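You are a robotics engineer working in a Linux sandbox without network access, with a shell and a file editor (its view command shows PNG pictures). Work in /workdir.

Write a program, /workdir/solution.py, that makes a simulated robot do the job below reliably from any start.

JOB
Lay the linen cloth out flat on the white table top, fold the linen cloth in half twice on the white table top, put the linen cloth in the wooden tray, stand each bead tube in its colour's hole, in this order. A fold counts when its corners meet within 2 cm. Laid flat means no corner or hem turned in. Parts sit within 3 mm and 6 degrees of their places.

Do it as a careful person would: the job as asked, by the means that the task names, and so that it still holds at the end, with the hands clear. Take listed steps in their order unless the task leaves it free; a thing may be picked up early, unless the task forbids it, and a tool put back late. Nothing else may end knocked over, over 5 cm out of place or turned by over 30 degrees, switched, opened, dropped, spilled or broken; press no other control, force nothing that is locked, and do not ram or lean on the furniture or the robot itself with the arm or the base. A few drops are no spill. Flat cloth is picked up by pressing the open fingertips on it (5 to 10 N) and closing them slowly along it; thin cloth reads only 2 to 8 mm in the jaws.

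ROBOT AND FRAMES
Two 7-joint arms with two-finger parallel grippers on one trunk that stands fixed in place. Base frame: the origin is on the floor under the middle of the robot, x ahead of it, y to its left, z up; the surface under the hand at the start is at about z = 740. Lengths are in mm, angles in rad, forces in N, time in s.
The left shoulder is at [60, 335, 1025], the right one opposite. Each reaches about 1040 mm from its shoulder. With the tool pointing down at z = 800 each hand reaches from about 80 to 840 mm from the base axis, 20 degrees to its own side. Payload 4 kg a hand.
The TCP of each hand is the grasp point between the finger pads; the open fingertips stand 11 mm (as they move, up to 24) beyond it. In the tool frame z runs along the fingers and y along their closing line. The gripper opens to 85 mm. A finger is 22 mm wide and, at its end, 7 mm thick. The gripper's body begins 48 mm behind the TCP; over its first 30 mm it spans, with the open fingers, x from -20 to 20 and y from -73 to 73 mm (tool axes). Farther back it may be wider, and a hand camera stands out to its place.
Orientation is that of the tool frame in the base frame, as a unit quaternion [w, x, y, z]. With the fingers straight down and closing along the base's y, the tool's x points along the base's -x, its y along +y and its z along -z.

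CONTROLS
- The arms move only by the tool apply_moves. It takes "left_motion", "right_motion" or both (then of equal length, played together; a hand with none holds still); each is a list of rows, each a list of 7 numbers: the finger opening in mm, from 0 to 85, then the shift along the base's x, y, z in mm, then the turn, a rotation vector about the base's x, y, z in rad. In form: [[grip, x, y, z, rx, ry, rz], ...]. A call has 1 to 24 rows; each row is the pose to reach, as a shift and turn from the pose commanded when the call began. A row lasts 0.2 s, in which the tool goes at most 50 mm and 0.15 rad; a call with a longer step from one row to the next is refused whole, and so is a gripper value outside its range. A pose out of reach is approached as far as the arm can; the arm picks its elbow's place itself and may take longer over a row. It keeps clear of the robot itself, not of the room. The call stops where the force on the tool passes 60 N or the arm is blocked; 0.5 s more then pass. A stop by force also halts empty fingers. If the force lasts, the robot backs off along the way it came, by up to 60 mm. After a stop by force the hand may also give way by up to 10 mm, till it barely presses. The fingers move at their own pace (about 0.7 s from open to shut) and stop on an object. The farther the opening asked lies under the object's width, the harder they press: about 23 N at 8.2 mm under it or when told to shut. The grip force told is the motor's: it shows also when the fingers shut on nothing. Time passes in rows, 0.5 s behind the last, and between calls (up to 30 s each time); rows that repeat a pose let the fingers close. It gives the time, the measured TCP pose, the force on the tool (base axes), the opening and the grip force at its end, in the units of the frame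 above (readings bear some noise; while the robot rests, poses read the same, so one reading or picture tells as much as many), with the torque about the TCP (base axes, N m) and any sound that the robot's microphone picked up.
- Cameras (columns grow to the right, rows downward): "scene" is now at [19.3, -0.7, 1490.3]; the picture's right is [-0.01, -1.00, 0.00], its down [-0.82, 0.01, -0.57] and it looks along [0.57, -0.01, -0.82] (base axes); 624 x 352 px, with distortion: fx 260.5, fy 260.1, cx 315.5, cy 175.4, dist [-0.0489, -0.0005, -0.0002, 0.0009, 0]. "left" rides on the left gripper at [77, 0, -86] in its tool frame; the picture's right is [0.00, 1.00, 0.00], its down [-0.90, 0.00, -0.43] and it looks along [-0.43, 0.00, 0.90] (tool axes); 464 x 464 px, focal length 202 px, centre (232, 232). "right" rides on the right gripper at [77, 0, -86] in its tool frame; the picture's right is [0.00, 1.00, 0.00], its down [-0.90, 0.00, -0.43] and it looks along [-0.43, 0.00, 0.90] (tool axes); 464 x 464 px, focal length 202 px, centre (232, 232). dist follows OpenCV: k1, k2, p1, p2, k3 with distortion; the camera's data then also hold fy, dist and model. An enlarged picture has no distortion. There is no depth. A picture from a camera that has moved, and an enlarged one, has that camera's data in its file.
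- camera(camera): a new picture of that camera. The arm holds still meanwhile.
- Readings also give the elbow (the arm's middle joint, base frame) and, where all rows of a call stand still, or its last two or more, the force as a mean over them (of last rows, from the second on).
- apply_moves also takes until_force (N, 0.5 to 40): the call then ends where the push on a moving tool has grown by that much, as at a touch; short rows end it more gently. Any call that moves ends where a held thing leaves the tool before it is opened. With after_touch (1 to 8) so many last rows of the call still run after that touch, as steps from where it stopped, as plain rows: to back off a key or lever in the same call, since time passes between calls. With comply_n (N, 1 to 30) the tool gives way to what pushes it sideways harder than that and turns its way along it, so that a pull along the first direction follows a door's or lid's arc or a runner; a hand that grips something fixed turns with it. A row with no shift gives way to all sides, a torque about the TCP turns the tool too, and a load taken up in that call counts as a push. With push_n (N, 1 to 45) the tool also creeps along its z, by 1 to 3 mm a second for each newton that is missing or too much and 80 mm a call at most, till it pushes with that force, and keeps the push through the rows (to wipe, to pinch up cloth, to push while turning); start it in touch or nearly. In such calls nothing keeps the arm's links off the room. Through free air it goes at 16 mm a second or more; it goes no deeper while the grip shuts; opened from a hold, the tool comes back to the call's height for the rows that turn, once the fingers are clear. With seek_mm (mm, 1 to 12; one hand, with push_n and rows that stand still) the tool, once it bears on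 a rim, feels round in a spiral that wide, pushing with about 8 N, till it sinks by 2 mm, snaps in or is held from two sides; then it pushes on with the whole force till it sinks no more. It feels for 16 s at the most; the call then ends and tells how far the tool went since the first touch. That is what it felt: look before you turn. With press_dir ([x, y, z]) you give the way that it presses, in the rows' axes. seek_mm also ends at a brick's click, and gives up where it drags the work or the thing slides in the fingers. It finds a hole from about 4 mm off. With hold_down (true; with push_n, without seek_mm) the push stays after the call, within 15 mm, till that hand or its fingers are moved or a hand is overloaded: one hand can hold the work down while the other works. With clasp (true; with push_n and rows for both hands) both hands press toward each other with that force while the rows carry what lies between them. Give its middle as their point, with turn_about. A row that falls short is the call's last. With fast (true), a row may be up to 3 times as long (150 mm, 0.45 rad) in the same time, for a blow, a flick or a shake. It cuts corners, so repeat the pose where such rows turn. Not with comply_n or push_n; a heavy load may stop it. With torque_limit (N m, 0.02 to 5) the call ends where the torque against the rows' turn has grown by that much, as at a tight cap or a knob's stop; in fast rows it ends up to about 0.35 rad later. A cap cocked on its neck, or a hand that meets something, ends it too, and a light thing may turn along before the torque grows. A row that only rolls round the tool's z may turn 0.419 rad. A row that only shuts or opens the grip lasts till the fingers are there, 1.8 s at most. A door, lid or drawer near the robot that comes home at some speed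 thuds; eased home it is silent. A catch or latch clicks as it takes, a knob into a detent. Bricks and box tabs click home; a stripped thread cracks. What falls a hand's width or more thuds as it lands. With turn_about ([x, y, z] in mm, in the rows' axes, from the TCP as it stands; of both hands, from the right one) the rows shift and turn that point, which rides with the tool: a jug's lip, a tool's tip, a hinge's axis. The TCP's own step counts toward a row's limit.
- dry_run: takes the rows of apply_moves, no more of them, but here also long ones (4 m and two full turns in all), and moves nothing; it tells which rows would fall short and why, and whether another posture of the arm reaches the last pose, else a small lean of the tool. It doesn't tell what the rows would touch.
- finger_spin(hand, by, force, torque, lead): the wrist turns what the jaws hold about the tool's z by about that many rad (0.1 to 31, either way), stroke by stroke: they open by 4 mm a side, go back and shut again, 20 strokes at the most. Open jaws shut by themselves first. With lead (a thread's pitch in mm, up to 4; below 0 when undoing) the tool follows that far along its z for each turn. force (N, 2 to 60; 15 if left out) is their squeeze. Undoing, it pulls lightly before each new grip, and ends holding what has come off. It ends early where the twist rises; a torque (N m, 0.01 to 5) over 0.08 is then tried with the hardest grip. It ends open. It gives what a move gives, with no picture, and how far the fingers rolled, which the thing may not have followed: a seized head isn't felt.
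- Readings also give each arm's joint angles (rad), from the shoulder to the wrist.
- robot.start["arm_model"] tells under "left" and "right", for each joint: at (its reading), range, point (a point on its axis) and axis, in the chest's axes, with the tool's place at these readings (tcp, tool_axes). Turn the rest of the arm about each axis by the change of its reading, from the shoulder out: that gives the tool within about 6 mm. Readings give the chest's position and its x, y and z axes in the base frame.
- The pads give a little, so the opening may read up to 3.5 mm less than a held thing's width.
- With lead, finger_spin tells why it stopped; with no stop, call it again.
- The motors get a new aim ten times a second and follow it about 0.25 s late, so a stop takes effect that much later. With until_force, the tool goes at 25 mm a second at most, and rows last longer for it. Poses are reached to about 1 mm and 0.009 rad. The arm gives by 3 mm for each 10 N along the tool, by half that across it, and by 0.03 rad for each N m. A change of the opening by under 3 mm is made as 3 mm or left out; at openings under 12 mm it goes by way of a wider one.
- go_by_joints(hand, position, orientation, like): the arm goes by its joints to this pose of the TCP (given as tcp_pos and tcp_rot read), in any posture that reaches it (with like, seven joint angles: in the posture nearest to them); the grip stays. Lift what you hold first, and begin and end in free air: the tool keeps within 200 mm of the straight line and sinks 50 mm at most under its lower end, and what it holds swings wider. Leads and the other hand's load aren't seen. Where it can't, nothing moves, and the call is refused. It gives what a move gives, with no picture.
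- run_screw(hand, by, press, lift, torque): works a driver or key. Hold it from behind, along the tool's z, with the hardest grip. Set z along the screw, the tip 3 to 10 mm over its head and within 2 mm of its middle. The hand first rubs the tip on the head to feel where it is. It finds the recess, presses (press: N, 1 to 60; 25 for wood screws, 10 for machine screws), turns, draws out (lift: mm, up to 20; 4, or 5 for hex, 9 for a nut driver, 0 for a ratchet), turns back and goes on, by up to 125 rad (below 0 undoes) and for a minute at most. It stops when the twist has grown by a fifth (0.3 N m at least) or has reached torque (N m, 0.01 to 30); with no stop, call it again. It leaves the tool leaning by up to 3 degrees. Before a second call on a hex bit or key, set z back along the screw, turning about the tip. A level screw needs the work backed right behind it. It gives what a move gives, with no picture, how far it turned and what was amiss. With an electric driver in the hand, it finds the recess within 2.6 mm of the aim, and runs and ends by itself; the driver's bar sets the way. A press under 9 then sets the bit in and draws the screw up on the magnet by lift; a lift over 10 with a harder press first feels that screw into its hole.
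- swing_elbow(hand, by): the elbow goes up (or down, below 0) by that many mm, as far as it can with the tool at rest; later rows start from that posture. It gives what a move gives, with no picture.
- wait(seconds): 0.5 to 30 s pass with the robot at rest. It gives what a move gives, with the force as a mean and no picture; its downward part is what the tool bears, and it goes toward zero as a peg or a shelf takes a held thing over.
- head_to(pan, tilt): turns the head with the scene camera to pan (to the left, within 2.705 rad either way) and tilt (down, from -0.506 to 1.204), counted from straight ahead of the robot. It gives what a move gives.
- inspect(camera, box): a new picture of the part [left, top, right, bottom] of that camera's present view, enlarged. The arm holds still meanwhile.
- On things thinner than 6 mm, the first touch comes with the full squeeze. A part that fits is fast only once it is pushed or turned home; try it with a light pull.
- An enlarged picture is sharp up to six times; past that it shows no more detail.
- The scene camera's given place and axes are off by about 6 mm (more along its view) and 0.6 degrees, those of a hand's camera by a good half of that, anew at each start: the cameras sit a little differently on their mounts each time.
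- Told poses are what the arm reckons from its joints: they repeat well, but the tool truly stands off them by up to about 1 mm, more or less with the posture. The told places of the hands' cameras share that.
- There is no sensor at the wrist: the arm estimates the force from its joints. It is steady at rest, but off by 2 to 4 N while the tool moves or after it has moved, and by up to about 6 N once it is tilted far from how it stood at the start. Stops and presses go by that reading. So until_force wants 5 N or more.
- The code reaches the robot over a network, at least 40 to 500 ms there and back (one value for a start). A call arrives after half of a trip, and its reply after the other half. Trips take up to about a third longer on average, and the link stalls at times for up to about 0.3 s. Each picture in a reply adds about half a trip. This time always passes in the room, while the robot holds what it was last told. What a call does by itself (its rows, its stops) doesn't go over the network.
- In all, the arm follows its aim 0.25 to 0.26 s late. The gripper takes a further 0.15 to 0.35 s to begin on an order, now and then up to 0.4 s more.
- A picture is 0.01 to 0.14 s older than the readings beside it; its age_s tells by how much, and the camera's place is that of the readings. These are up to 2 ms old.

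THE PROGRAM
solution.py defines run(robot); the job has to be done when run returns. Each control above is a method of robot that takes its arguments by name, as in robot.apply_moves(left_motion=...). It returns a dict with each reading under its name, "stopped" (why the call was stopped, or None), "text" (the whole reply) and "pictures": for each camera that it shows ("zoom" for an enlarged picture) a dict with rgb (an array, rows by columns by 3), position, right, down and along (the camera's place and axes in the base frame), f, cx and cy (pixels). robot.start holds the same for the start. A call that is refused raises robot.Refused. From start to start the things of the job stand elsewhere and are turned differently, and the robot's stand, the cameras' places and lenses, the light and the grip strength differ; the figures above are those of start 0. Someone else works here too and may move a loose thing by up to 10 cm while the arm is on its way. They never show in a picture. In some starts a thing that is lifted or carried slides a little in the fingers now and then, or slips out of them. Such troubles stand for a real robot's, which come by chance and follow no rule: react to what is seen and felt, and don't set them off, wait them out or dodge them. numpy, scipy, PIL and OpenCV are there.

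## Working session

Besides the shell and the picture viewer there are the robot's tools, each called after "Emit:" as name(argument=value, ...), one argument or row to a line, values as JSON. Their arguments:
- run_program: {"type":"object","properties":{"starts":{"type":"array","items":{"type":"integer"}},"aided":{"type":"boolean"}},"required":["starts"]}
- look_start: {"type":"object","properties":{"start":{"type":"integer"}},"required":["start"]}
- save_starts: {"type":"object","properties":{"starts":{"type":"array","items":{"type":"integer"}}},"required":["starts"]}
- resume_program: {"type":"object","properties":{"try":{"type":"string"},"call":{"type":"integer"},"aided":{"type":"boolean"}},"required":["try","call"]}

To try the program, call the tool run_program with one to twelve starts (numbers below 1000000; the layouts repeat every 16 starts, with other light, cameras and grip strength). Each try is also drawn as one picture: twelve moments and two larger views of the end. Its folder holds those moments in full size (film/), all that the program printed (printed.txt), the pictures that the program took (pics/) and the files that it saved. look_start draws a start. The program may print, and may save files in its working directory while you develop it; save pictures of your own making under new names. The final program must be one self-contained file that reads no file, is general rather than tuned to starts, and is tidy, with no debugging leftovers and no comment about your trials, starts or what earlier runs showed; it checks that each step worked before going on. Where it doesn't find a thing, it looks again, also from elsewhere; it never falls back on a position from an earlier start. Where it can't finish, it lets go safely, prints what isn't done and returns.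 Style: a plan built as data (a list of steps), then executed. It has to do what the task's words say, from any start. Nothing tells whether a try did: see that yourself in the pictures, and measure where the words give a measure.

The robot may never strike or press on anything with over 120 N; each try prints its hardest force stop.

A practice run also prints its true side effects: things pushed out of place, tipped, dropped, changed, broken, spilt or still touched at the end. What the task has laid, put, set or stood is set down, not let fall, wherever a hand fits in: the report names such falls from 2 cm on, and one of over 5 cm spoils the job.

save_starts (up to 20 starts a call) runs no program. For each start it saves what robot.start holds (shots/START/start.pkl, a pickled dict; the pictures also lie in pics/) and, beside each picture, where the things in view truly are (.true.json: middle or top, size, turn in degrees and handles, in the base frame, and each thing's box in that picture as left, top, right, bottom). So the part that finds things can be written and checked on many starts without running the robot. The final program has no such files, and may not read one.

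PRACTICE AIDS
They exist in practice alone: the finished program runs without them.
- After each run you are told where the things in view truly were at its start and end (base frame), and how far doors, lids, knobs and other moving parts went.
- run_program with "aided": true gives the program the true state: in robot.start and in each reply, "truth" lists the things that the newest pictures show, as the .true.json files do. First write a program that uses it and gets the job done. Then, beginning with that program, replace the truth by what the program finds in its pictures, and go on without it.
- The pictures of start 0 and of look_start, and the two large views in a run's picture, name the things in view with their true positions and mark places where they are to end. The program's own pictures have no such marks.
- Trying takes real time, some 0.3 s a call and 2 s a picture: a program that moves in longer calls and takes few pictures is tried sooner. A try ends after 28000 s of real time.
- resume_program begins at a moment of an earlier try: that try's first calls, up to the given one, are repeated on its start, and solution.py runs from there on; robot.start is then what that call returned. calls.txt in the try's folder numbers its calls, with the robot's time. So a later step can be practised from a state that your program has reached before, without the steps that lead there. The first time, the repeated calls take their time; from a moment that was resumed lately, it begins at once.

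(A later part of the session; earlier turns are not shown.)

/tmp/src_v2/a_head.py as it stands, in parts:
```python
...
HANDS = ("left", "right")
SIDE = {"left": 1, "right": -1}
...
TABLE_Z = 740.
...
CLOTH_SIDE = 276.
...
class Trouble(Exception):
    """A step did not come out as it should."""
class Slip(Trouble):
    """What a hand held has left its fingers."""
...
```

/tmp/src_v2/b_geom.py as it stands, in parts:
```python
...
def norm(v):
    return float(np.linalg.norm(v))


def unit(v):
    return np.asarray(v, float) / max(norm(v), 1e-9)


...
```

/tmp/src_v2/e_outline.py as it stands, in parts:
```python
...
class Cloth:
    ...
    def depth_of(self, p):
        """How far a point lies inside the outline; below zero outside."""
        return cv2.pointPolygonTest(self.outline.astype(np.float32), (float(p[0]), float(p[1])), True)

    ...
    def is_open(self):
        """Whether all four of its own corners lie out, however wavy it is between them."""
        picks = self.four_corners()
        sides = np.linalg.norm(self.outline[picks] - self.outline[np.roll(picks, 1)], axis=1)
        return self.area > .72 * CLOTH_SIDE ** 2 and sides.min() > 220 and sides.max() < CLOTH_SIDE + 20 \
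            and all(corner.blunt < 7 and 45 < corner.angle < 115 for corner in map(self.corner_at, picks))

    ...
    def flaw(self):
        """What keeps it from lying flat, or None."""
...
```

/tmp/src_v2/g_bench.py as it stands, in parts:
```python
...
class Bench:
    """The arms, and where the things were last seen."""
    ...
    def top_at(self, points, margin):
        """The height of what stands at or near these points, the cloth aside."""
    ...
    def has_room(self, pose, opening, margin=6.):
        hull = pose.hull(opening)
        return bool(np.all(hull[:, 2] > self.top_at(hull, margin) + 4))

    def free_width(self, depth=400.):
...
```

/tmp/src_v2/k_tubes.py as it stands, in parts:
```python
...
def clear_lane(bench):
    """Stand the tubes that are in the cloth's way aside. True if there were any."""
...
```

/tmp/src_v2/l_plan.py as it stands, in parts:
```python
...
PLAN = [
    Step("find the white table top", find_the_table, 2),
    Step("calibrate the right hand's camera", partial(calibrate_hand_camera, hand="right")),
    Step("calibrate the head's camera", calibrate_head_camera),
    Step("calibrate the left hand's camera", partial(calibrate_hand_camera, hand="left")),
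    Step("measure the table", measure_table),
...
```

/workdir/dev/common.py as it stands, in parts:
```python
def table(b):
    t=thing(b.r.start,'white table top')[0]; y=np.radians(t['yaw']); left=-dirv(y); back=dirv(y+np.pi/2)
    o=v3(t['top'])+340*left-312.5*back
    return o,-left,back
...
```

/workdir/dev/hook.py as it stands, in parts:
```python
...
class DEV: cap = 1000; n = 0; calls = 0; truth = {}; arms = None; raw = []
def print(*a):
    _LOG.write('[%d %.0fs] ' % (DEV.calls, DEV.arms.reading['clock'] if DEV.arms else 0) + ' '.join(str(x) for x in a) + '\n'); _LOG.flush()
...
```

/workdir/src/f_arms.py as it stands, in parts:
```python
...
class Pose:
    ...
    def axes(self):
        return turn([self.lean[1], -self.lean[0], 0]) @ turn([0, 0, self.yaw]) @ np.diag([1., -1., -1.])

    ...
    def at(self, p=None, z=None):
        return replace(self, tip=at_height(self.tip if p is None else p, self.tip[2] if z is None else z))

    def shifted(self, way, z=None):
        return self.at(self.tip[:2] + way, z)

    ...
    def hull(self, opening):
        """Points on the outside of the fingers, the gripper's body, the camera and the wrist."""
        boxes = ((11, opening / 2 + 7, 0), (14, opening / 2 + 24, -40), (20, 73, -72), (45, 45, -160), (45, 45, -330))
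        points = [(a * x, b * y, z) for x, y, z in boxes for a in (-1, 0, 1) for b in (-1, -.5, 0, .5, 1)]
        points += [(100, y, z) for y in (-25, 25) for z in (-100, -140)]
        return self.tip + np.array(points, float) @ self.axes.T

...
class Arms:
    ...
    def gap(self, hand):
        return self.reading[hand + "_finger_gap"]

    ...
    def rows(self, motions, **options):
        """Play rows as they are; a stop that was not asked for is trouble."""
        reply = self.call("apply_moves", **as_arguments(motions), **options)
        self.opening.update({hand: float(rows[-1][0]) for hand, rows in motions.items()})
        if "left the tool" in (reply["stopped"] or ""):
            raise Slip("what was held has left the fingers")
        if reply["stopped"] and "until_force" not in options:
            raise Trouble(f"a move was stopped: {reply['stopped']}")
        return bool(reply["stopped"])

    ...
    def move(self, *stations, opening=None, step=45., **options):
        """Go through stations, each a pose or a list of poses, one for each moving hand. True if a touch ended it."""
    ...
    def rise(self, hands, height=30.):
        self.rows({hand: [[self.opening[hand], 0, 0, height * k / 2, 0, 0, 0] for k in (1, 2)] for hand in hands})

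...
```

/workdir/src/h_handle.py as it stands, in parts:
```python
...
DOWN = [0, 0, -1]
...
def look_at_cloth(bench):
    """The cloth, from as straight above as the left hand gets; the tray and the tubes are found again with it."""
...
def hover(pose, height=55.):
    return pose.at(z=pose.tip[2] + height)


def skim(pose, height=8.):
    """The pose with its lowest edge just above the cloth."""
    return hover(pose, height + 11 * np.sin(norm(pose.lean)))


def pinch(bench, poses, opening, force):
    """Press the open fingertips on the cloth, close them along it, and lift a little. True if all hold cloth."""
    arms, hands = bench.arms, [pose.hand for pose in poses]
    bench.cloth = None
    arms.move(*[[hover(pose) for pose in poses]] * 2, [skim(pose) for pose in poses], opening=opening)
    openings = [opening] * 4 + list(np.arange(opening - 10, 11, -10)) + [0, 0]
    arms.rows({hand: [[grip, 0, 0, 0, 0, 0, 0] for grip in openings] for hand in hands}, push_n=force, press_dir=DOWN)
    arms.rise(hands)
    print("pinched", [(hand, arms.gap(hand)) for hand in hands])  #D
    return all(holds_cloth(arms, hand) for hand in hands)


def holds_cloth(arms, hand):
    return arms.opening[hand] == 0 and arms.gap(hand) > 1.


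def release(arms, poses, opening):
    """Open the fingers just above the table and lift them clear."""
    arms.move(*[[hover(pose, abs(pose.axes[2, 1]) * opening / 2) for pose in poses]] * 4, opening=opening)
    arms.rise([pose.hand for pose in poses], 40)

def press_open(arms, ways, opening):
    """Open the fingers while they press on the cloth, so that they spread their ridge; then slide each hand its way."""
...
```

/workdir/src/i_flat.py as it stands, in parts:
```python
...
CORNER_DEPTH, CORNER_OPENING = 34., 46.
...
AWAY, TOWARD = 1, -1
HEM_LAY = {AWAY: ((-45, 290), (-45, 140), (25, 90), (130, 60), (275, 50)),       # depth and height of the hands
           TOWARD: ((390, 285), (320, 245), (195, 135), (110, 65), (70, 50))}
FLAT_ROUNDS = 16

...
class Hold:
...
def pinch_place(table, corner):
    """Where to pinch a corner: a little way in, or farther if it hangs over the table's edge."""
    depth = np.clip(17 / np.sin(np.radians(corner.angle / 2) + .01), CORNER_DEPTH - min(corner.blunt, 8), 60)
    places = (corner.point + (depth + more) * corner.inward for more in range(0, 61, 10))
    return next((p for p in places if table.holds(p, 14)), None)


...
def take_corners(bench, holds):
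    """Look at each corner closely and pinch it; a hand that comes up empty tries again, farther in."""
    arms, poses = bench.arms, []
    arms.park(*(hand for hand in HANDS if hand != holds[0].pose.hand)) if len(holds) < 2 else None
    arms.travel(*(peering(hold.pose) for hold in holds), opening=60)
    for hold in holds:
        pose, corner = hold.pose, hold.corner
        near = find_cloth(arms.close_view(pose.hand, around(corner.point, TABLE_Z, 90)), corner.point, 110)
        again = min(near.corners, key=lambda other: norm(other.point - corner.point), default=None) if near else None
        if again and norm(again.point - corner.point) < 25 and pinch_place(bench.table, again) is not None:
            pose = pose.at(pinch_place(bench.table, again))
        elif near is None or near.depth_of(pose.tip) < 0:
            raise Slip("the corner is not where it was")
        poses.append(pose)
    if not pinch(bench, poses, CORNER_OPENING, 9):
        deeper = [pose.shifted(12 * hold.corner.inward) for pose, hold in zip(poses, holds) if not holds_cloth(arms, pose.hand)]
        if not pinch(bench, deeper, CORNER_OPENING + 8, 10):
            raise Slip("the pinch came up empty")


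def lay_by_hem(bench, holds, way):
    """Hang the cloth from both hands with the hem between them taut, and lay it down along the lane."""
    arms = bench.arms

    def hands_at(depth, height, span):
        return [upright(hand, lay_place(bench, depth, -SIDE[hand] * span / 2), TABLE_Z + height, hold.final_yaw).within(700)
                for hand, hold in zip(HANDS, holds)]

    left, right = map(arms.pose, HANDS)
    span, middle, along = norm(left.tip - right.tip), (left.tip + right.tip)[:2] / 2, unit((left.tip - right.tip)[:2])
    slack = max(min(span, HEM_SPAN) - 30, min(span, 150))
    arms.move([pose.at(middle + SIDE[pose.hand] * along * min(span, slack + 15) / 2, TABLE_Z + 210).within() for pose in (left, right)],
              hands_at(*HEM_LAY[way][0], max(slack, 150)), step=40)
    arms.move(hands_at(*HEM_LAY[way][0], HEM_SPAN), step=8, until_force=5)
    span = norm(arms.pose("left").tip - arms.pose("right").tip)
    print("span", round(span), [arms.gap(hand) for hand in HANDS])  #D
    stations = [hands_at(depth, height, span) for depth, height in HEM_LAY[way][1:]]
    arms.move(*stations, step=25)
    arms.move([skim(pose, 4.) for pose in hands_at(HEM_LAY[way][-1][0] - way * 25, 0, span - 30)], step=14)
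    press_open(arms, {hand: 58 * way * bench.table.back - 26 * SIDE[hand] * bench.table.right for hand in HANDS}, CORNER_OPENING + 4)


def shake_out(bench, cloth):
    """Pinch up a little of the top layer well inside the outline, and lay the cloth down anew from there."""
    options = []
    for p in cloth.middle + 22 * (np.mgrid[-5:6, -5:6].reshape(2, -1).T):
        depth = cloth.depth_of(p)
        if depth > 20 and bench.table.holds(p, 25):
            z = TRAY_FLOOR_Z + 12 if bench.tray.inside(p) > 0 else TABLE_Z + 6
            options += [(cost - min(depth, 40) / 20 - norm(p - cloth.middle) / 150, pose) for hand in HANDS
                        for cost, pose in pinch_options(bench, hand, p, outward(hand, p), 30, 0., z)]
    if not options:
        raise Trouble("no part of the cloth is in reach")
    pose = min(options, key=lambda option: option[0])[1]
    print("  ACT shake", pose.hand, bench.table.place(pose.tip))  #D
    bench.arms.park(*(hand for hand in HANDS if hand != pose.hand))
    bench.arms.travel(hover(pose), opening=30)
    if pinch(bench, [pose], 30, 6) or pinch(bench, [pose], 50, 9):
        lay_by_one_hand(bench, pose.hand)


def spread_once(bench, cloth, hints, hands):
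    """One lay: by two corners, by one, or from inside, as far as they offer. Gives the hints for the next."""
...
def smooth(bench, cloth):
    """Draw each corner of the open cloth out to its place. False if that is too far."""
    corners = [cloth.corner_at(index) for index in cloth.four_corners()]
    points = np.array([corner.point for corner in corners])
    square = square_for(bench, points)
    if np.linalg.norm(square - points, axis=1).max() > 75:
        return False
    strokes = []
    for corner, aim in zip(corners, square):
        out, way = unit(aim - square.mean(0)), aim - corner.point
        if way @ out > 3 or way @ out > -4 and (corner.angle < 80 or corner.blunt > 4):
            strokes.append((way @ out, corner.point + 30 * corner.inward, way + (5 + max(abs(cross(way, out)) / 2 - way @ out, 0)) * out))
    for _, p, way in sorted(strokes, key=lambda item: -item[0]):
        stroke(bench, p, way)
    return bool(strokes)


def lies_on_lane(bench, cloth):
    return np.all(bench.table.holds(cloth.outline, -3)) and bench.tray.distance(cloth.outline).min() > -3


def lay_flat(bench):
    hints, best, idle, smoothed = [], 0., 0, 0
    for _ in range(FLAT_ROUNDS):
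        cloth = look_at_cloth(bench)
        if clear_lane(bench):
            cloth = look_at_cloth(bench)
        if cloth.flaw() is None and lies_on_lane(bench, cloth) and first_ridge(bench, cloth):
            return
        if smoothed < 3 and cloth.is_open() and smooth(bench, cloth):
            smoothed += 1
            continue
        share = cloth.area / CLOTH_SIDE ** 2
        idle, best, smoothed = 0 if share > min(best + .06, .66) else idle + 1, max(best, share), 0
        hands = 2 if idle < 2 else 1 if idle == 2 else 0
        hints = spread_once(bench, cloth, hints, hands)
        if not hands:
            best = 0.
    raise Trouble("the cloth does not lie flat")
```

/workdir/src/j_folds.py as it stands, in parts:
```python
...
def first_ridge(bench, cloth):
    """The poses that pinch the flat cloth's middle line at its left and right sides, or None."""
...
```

View /tmp/a.png

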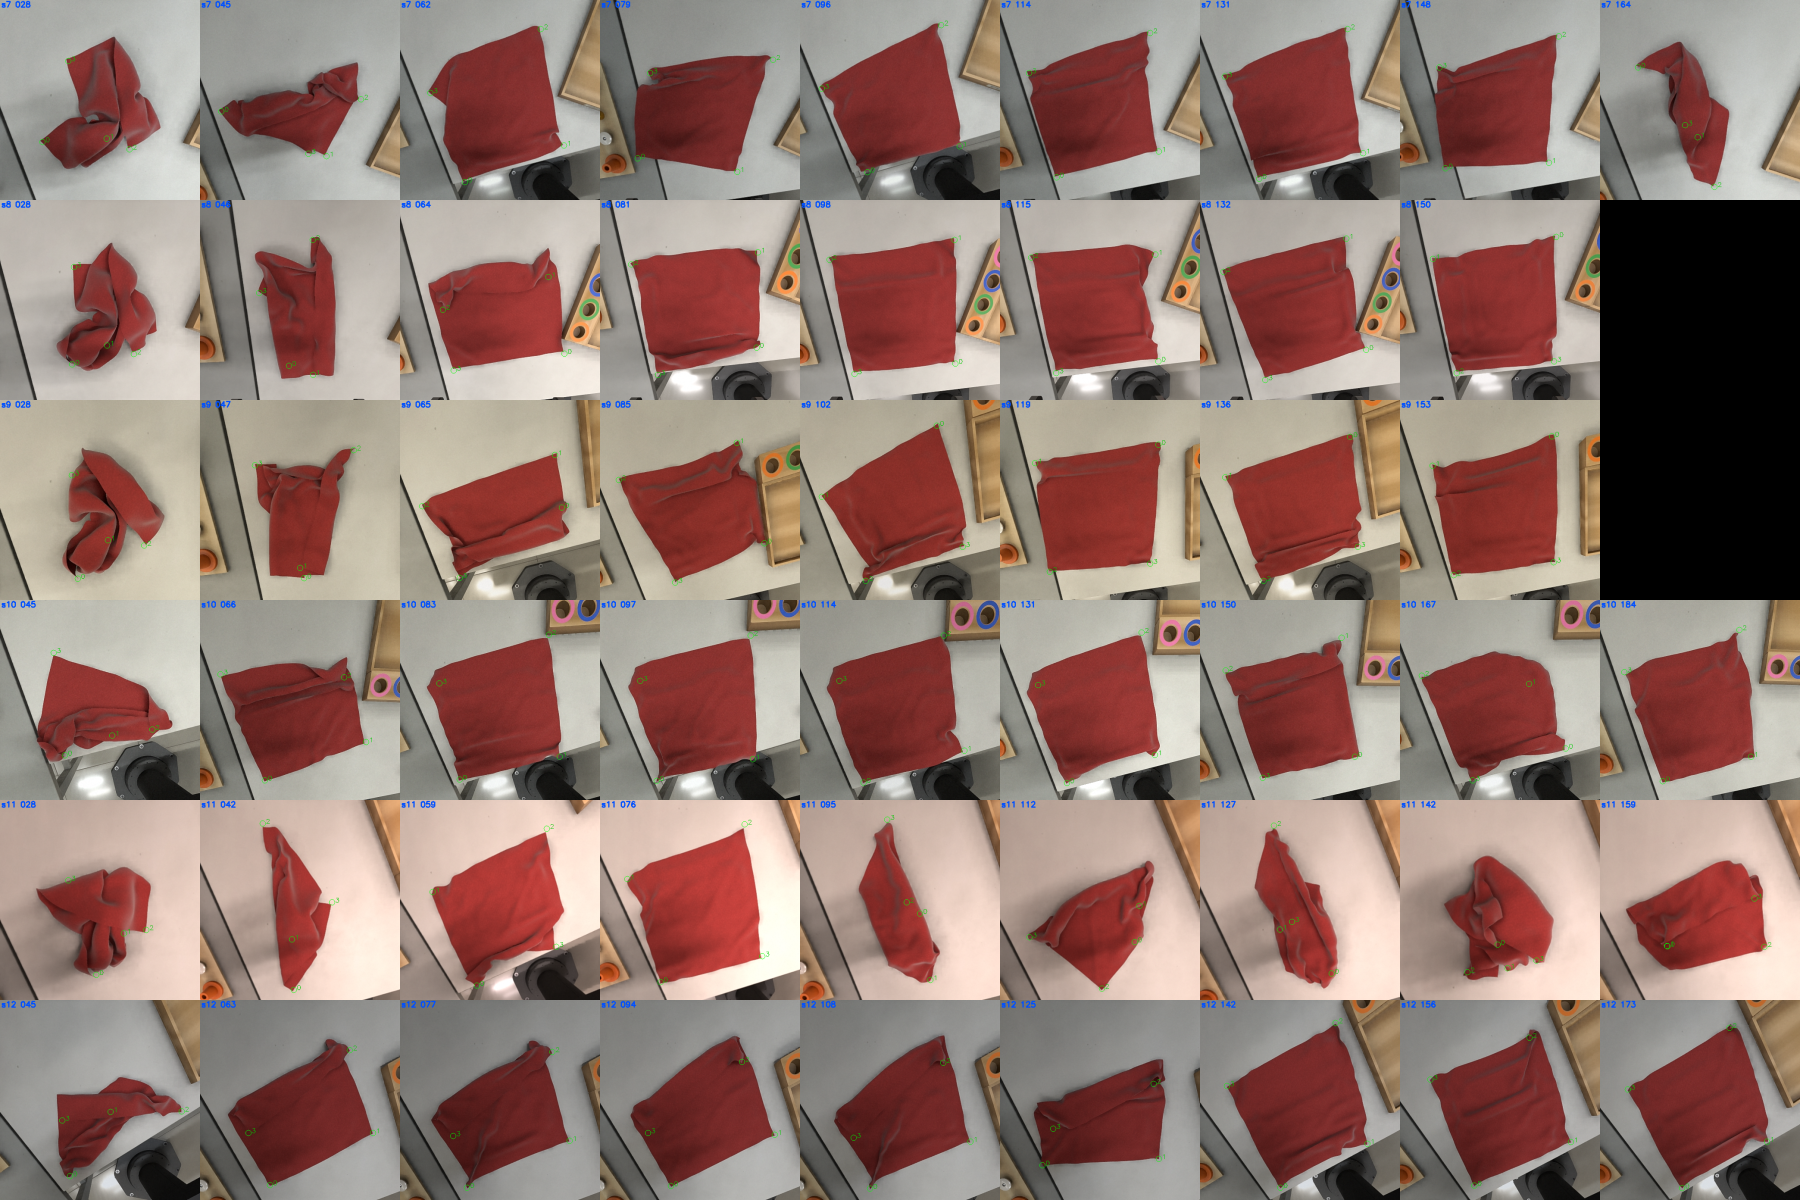

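```bash
cd /workdir; python3 - <<'E'
p='src/f_arms.py'; s=open(p).read()
s=s.replace("boxes = ((11, opening / 2 + 7, 0), (14, opening / 2 + 24, -40),","boxes = ((11, opening / 2 + 7, 0), (11, opening / 2 + 14, -24), (14, opening / 2 + 24, -40),\n                ")
s=s.replace('''        if "left the tool" in (reply["stopped"] or ""):
            raise Slip("what was held has left the fingers")
''','''        if "left the tool" in (reply["stopped"] or ""):
            if all(self.gap(hand) > 26 for hand in motions):
                return False
            raise Slip("what was held has left the fingers")
''')
open(p,'w').write(s)

p='src/g_bench.py'; s=open(p).read()
s=s.replace('''        hull = pose.hull(opening)
        return bool(np.all(hull[:, 2] > self.top_at(hull, margin) + 4))''','''        hull = pose.hull(opening)
        body = (pose.tip - hull) @ pose.axes[:, 2] > 60
        return bool(np.all(hull[:, 2] > np.maximum(self.top_at(hull, margin), body * (TABLE_Z + 6)) + 4))''')
open(p,'w').write(s)

p='src/h_handle.py'; s=open(p).read()
a=s.index('def pinch(bench'); b=s.index('def holds_cloth')
s=s[:a]+'''def pinch(bench, poses, opening, force):
    """Press the open fingertips on the cloth, close them along it, and lift a little. True if all hold cloth.

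    Two hands come together by as much cloth as their inner fingers gather, so that neither pulls it from the other.
    """
    arms, hands, motions = bench.arms, [pose.hand for pose in poses], {}
    bench.cloth = None
    arms.move(*[[hover(pose) for pose in poses]] * 2, [skim(pose) for pose in poses], opening=opening)
    grips = [opening] * 4 + list(np.arange(opening - 10, 11, -10)) + [0, 0]
    for pose, other in zip(poses, poses[::-1]):
        inward = unit((other.tip - pose.tip)[:2])
        way = .55 * abs(pose.axes[:2, 1] @ inward) * inward
        motions[pose.hand] = [[grip, *((opening - grip) * way), 0, 0, 0, 0] for grip in grips]
    arms.rows(motions, push_n=force, press_dir=DOWN)
    arms.rise(hands)
    print("pinched", [(hand, arms.gap(hand)) for hand in hands])  #D
    return all(holds_cloth(arms, hand) for hand in hands)


'''+s[b:]
open(p,'w').write(s)

p='src/i_flat.py'; s=open(p).read()
a=s.index('HEM_LAY = {'); b=s.index('FLAT_ROUNDS')
s=s[:a]+'''HEM_LAY = {AWAY: ((-45, 290), (-45, 140), (25, 90), (130, 55), (280, 30)),       # depth and height of the hands
           TOWARD: ((390, 285), (320, 245), (195, 135), (110, 60), (58, 30))}
'''+s[b:]
a=s.index('    arms.move([skim(pose, 4.) for pose in hands_at'); b=s.index('def shake_out')
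s=s[:a]+'''    arms.move([skim(pose, 4.) for pose in hands_at(HEM_LAY[way][-1][0], 0, span - 18)], step=14)
    press_open(arms, {hand: 20 * way * bench.table.back - 20 * SIDE[hand] * bench.table.right for hand in HANDS}, CORNER_OPENING + 4)


'''+s[b:]
s=s.replace('''        if again and norm(again.point - corner.point) < 25 and pinch_place(bench.table, again) is not None:
            pose = pose.at(pinch_place(bench.table, again))
        elif near is None or near.depth_of(pose.tip) < 0:
            raise Slip("the corner is not where it was")
''','''        p = pinch_place(bench.table, again) if again and norm(again.point - corner.point) < 25 else None
        if p is not None and bench.has_room(pose.at(p), CORNER_OPENING, 4.):
            pose = pose.at(p)
        if near is None or near.depth_of(pose.tip) < 0:
            raise Slip("the corner is not where it was")
''')
s=s.replace('''    if not pinch(bench, poses, CORNER_OPENING, 9):
        deeper = [pose.shifted(12 * hold.corner.inward) for pose, hold in zip(poses, holds) if not holds_cloth(arms, pose.hand)]
        if not pinch(bench, deeper, CORNER_OPENING + 8, 10):
            raise Slip("the pinch came up empty")
''','''    if not pinch(bench, poses, CORNER_OPENING, 10):
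        raise Slip("the pinch came up empty")
''')
s=s.replace("Look at each corner closely and pinch it; a hand that comes up empty tries again, farther in.","Look at each corner closely and pinch it.")
s=s.replace("corner.point + 30 * corner.inward, way +","corner.point + 24 * corner.inward, way +")
a=s.index('def lay_flat')
s=s[:a]+'''def lay_flat(bench):
    hints, best, idle, before = [], 0., 0, 0.
    for _ in range(FLAT_ROUNDS):
        cloth = look_at_cloth(bench)
        if clear_lane(bench):
            cloth = look_at_cloth(bench)
        if cloth.flaw() is None and lies_on_lane(bench, cloth) and first_ridge(bench, cloth):
            return
        share = cloth.area / CLOTH_SIDE ** 2
        if (share > before + .015 or cloth.flaw() is None) and cloth.is_open() and smooth(bench, cloth):
            before = share
            continue
        idle, best, before = 0 if share > min(best + .06, .66) else idle + 1, max(best, share), 0.
        hands = 2 if idle < 2 else 1 if idle == 2 else 0
        hints = spread_once(bench, cloth, hints, hands)
        if not hands:
            best = 0.
    raise Trouble("the cloth does not lie flat")


'''
open(p,'w').write(s)
p='src/e_outline.py'; s=open(p).read()
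s=s.replace("all(corner.blunt < 7 and 45 < corner.angle < 115","all(corner.blunt < 9 and 40 < corner.angle < 120")
open(p,'w').write(s)
E
grep -n -A3 "boxes = " src/f_arms.py; python3 dev/plan_test.py | cut -c1-220
cat > /tmp/exp.py <<'E'
def exp(robot):
    DEV.cap=450
    b=Bench(robot)
    for st in PLAN[:6]: st.action(b)
    print('DONE')
E
sh dev/mk.sh
```

```text
50:        boxes = ((11, opening / 2 + 7, 0), (11, opening / 2 + 14, -24), (14, opening / 2 + 24, -40),
51-                 (20, 73, -72), (45, 45, -160), (45, 45, -330))
52-        points = [(a * x, b * y, z) for x, y, z in boxes for a in (-1, 0, 1) for b in (-1, -.5, 0, .5, 1)]
53-        points += [(100, y, z) for y in (-25, 25) for z in (-100, -140)]
  turn 0.52 [170. 130.] [200. 140.]
0 free 360.0 lane 170.0 None True ['0.27 tw0.87', '0.09 tw0.15'] [('0.06', '-0.2'), ('0.10', '-0.2'), ('0.00', '0.3'), ('0.06', '0.4')] carry left 0.00 tw 1.0 0.3 reach 700 0 0.4s
 moved [316.  292.5] [400. 280.]
1 free 318.0 lane 159.0 None True ['0.00 tw-1.55', '0.00 tw0.85'] [0.2, 0.5] carry right 0.00 tw 0.7 1.3 reach 529 0 0.1s
  turn 0.91 [154. 130.] [150. 160.]
2 free 308.0 lane 154.0 None True ['0.30 tw0.76', '0.27 tw0.07'] [('0.10', '-0.4'), ('0.28', '-0.4'), ('0.00', '0.5'), ('0.46', '0.7')] carry left 0.00 tw 0.9 1.4 reach 554 1 0.2s
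3 free 292.0 lane 146.0 None True ['0.00 tw-1.48', '0.00 tw0.94'] [0.2, 0.5] carry right 0.05 tw 0.8 0.3 reach 711 0 0.1s
4 free 306.0 lane 153.0 None True ['0.00 tw-1.56', '0.00 tw0.84'] [0.2, 0.5] carry right 0.00 tw 0.7 0.9 reach 701 0 0.1s
  turn 0.65 [161. 130.] [160. 150.]
5 free 322.0 lane 161.0 None True ['0.30 tw0.86', '0.12 tw0.14'] [('0.08', '-0.4'), ('0.12', '-0.4'), ('0.00', '0.2'), ('0.22', '0.4')] carry left 0.45 tw 1.0 -0.0 reach 706 0 0.3s
6 free 360.0 lane 170.0 None True ['0.00 tw-1.53', '0.00 tw0.91'] [0.2, 0.5] carry right 0.20 tw 0.8 -0.3 reach 693 0 0.2s
7 free 298.0 lane 149.0 None True ['0.00 tw-1.57', '0.00 tw0.84'] [0.2, 0.5] carry left 0.00 tw 1.9 1.7 reach 644 1 0.2s
8 free 290.0 lane 145.0 None True ['0.00 tw-1.67', '0.06 tw0.82'] [0.2, 0.5] carry left 0.00 tw -1.4 -1.4 reach 687 0 0.1s
9 free 326.0 lane 163.0 None True ['0.00 tw-1.55', '0.06 tw0.94'] [0.2, 0.5] carry left 0.05 tw -1.3 -0.9 reach 705 1 0.1s
10 free 300.0 lane 150.0 None True ['0.00 tw-1.57', '0.00 tw0.84'] [0.2, 0.5] carry right 0.15 tw 0.7 0.9 reach 713 -1 0.1s
11 free 350.0 lane 170.0 None True ['0.00 tw-1.42', '0.00 tw0.93'] [0.2, 0.5] carry right 0.15 tw 0.8 0.0 reach 712 0 0.1s
12 free 354.0 lane 170.0 None True ['0.00 tw-1.32', '0.00 tw1.00'] [0.2, 0.5] carry right 0.00 tw 0.9 1.3 reach 503 1 0.1s
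 moved [318.1 256.6] [400. 280.]
  turn 0.78 [170. 130.] [190. 160.]
13 free 360.0 lane 170.0 None True ['0.24 tw0.78', '0.21 tw0.07'] [('0.06', '-0.4'), ('0.24', '-0.4'), ('0.00', '0.4'), ('0.30', '0.5')] carry left 0.00 tw -2.2 -1.8 reach 506 0 0.3s
14 free 306.0 lane 153.0 None True ['0.00 tw-1.35', '0.00 tw0.97'] [0.2, 0.5] carry right 0.00 tw 0.9 1.4 reach 662 0 0.1s
15 free 292.0 lane 146.0 None True ['0.00 tw-1.67', '0.06 tw0.83'] [0.2, 0.5] carry left 0.00 tw -1.4 -1.3 reach 687 0 0.1s
[[ 23.3  22.8]
 [268.3  72.4]
 [216.7 327.2]
 [-28.3 277.6]] [[ 21.   30.2]
 [296.6  44.2]
 [282.6 319.8]
 [  7.  305.8]]
```

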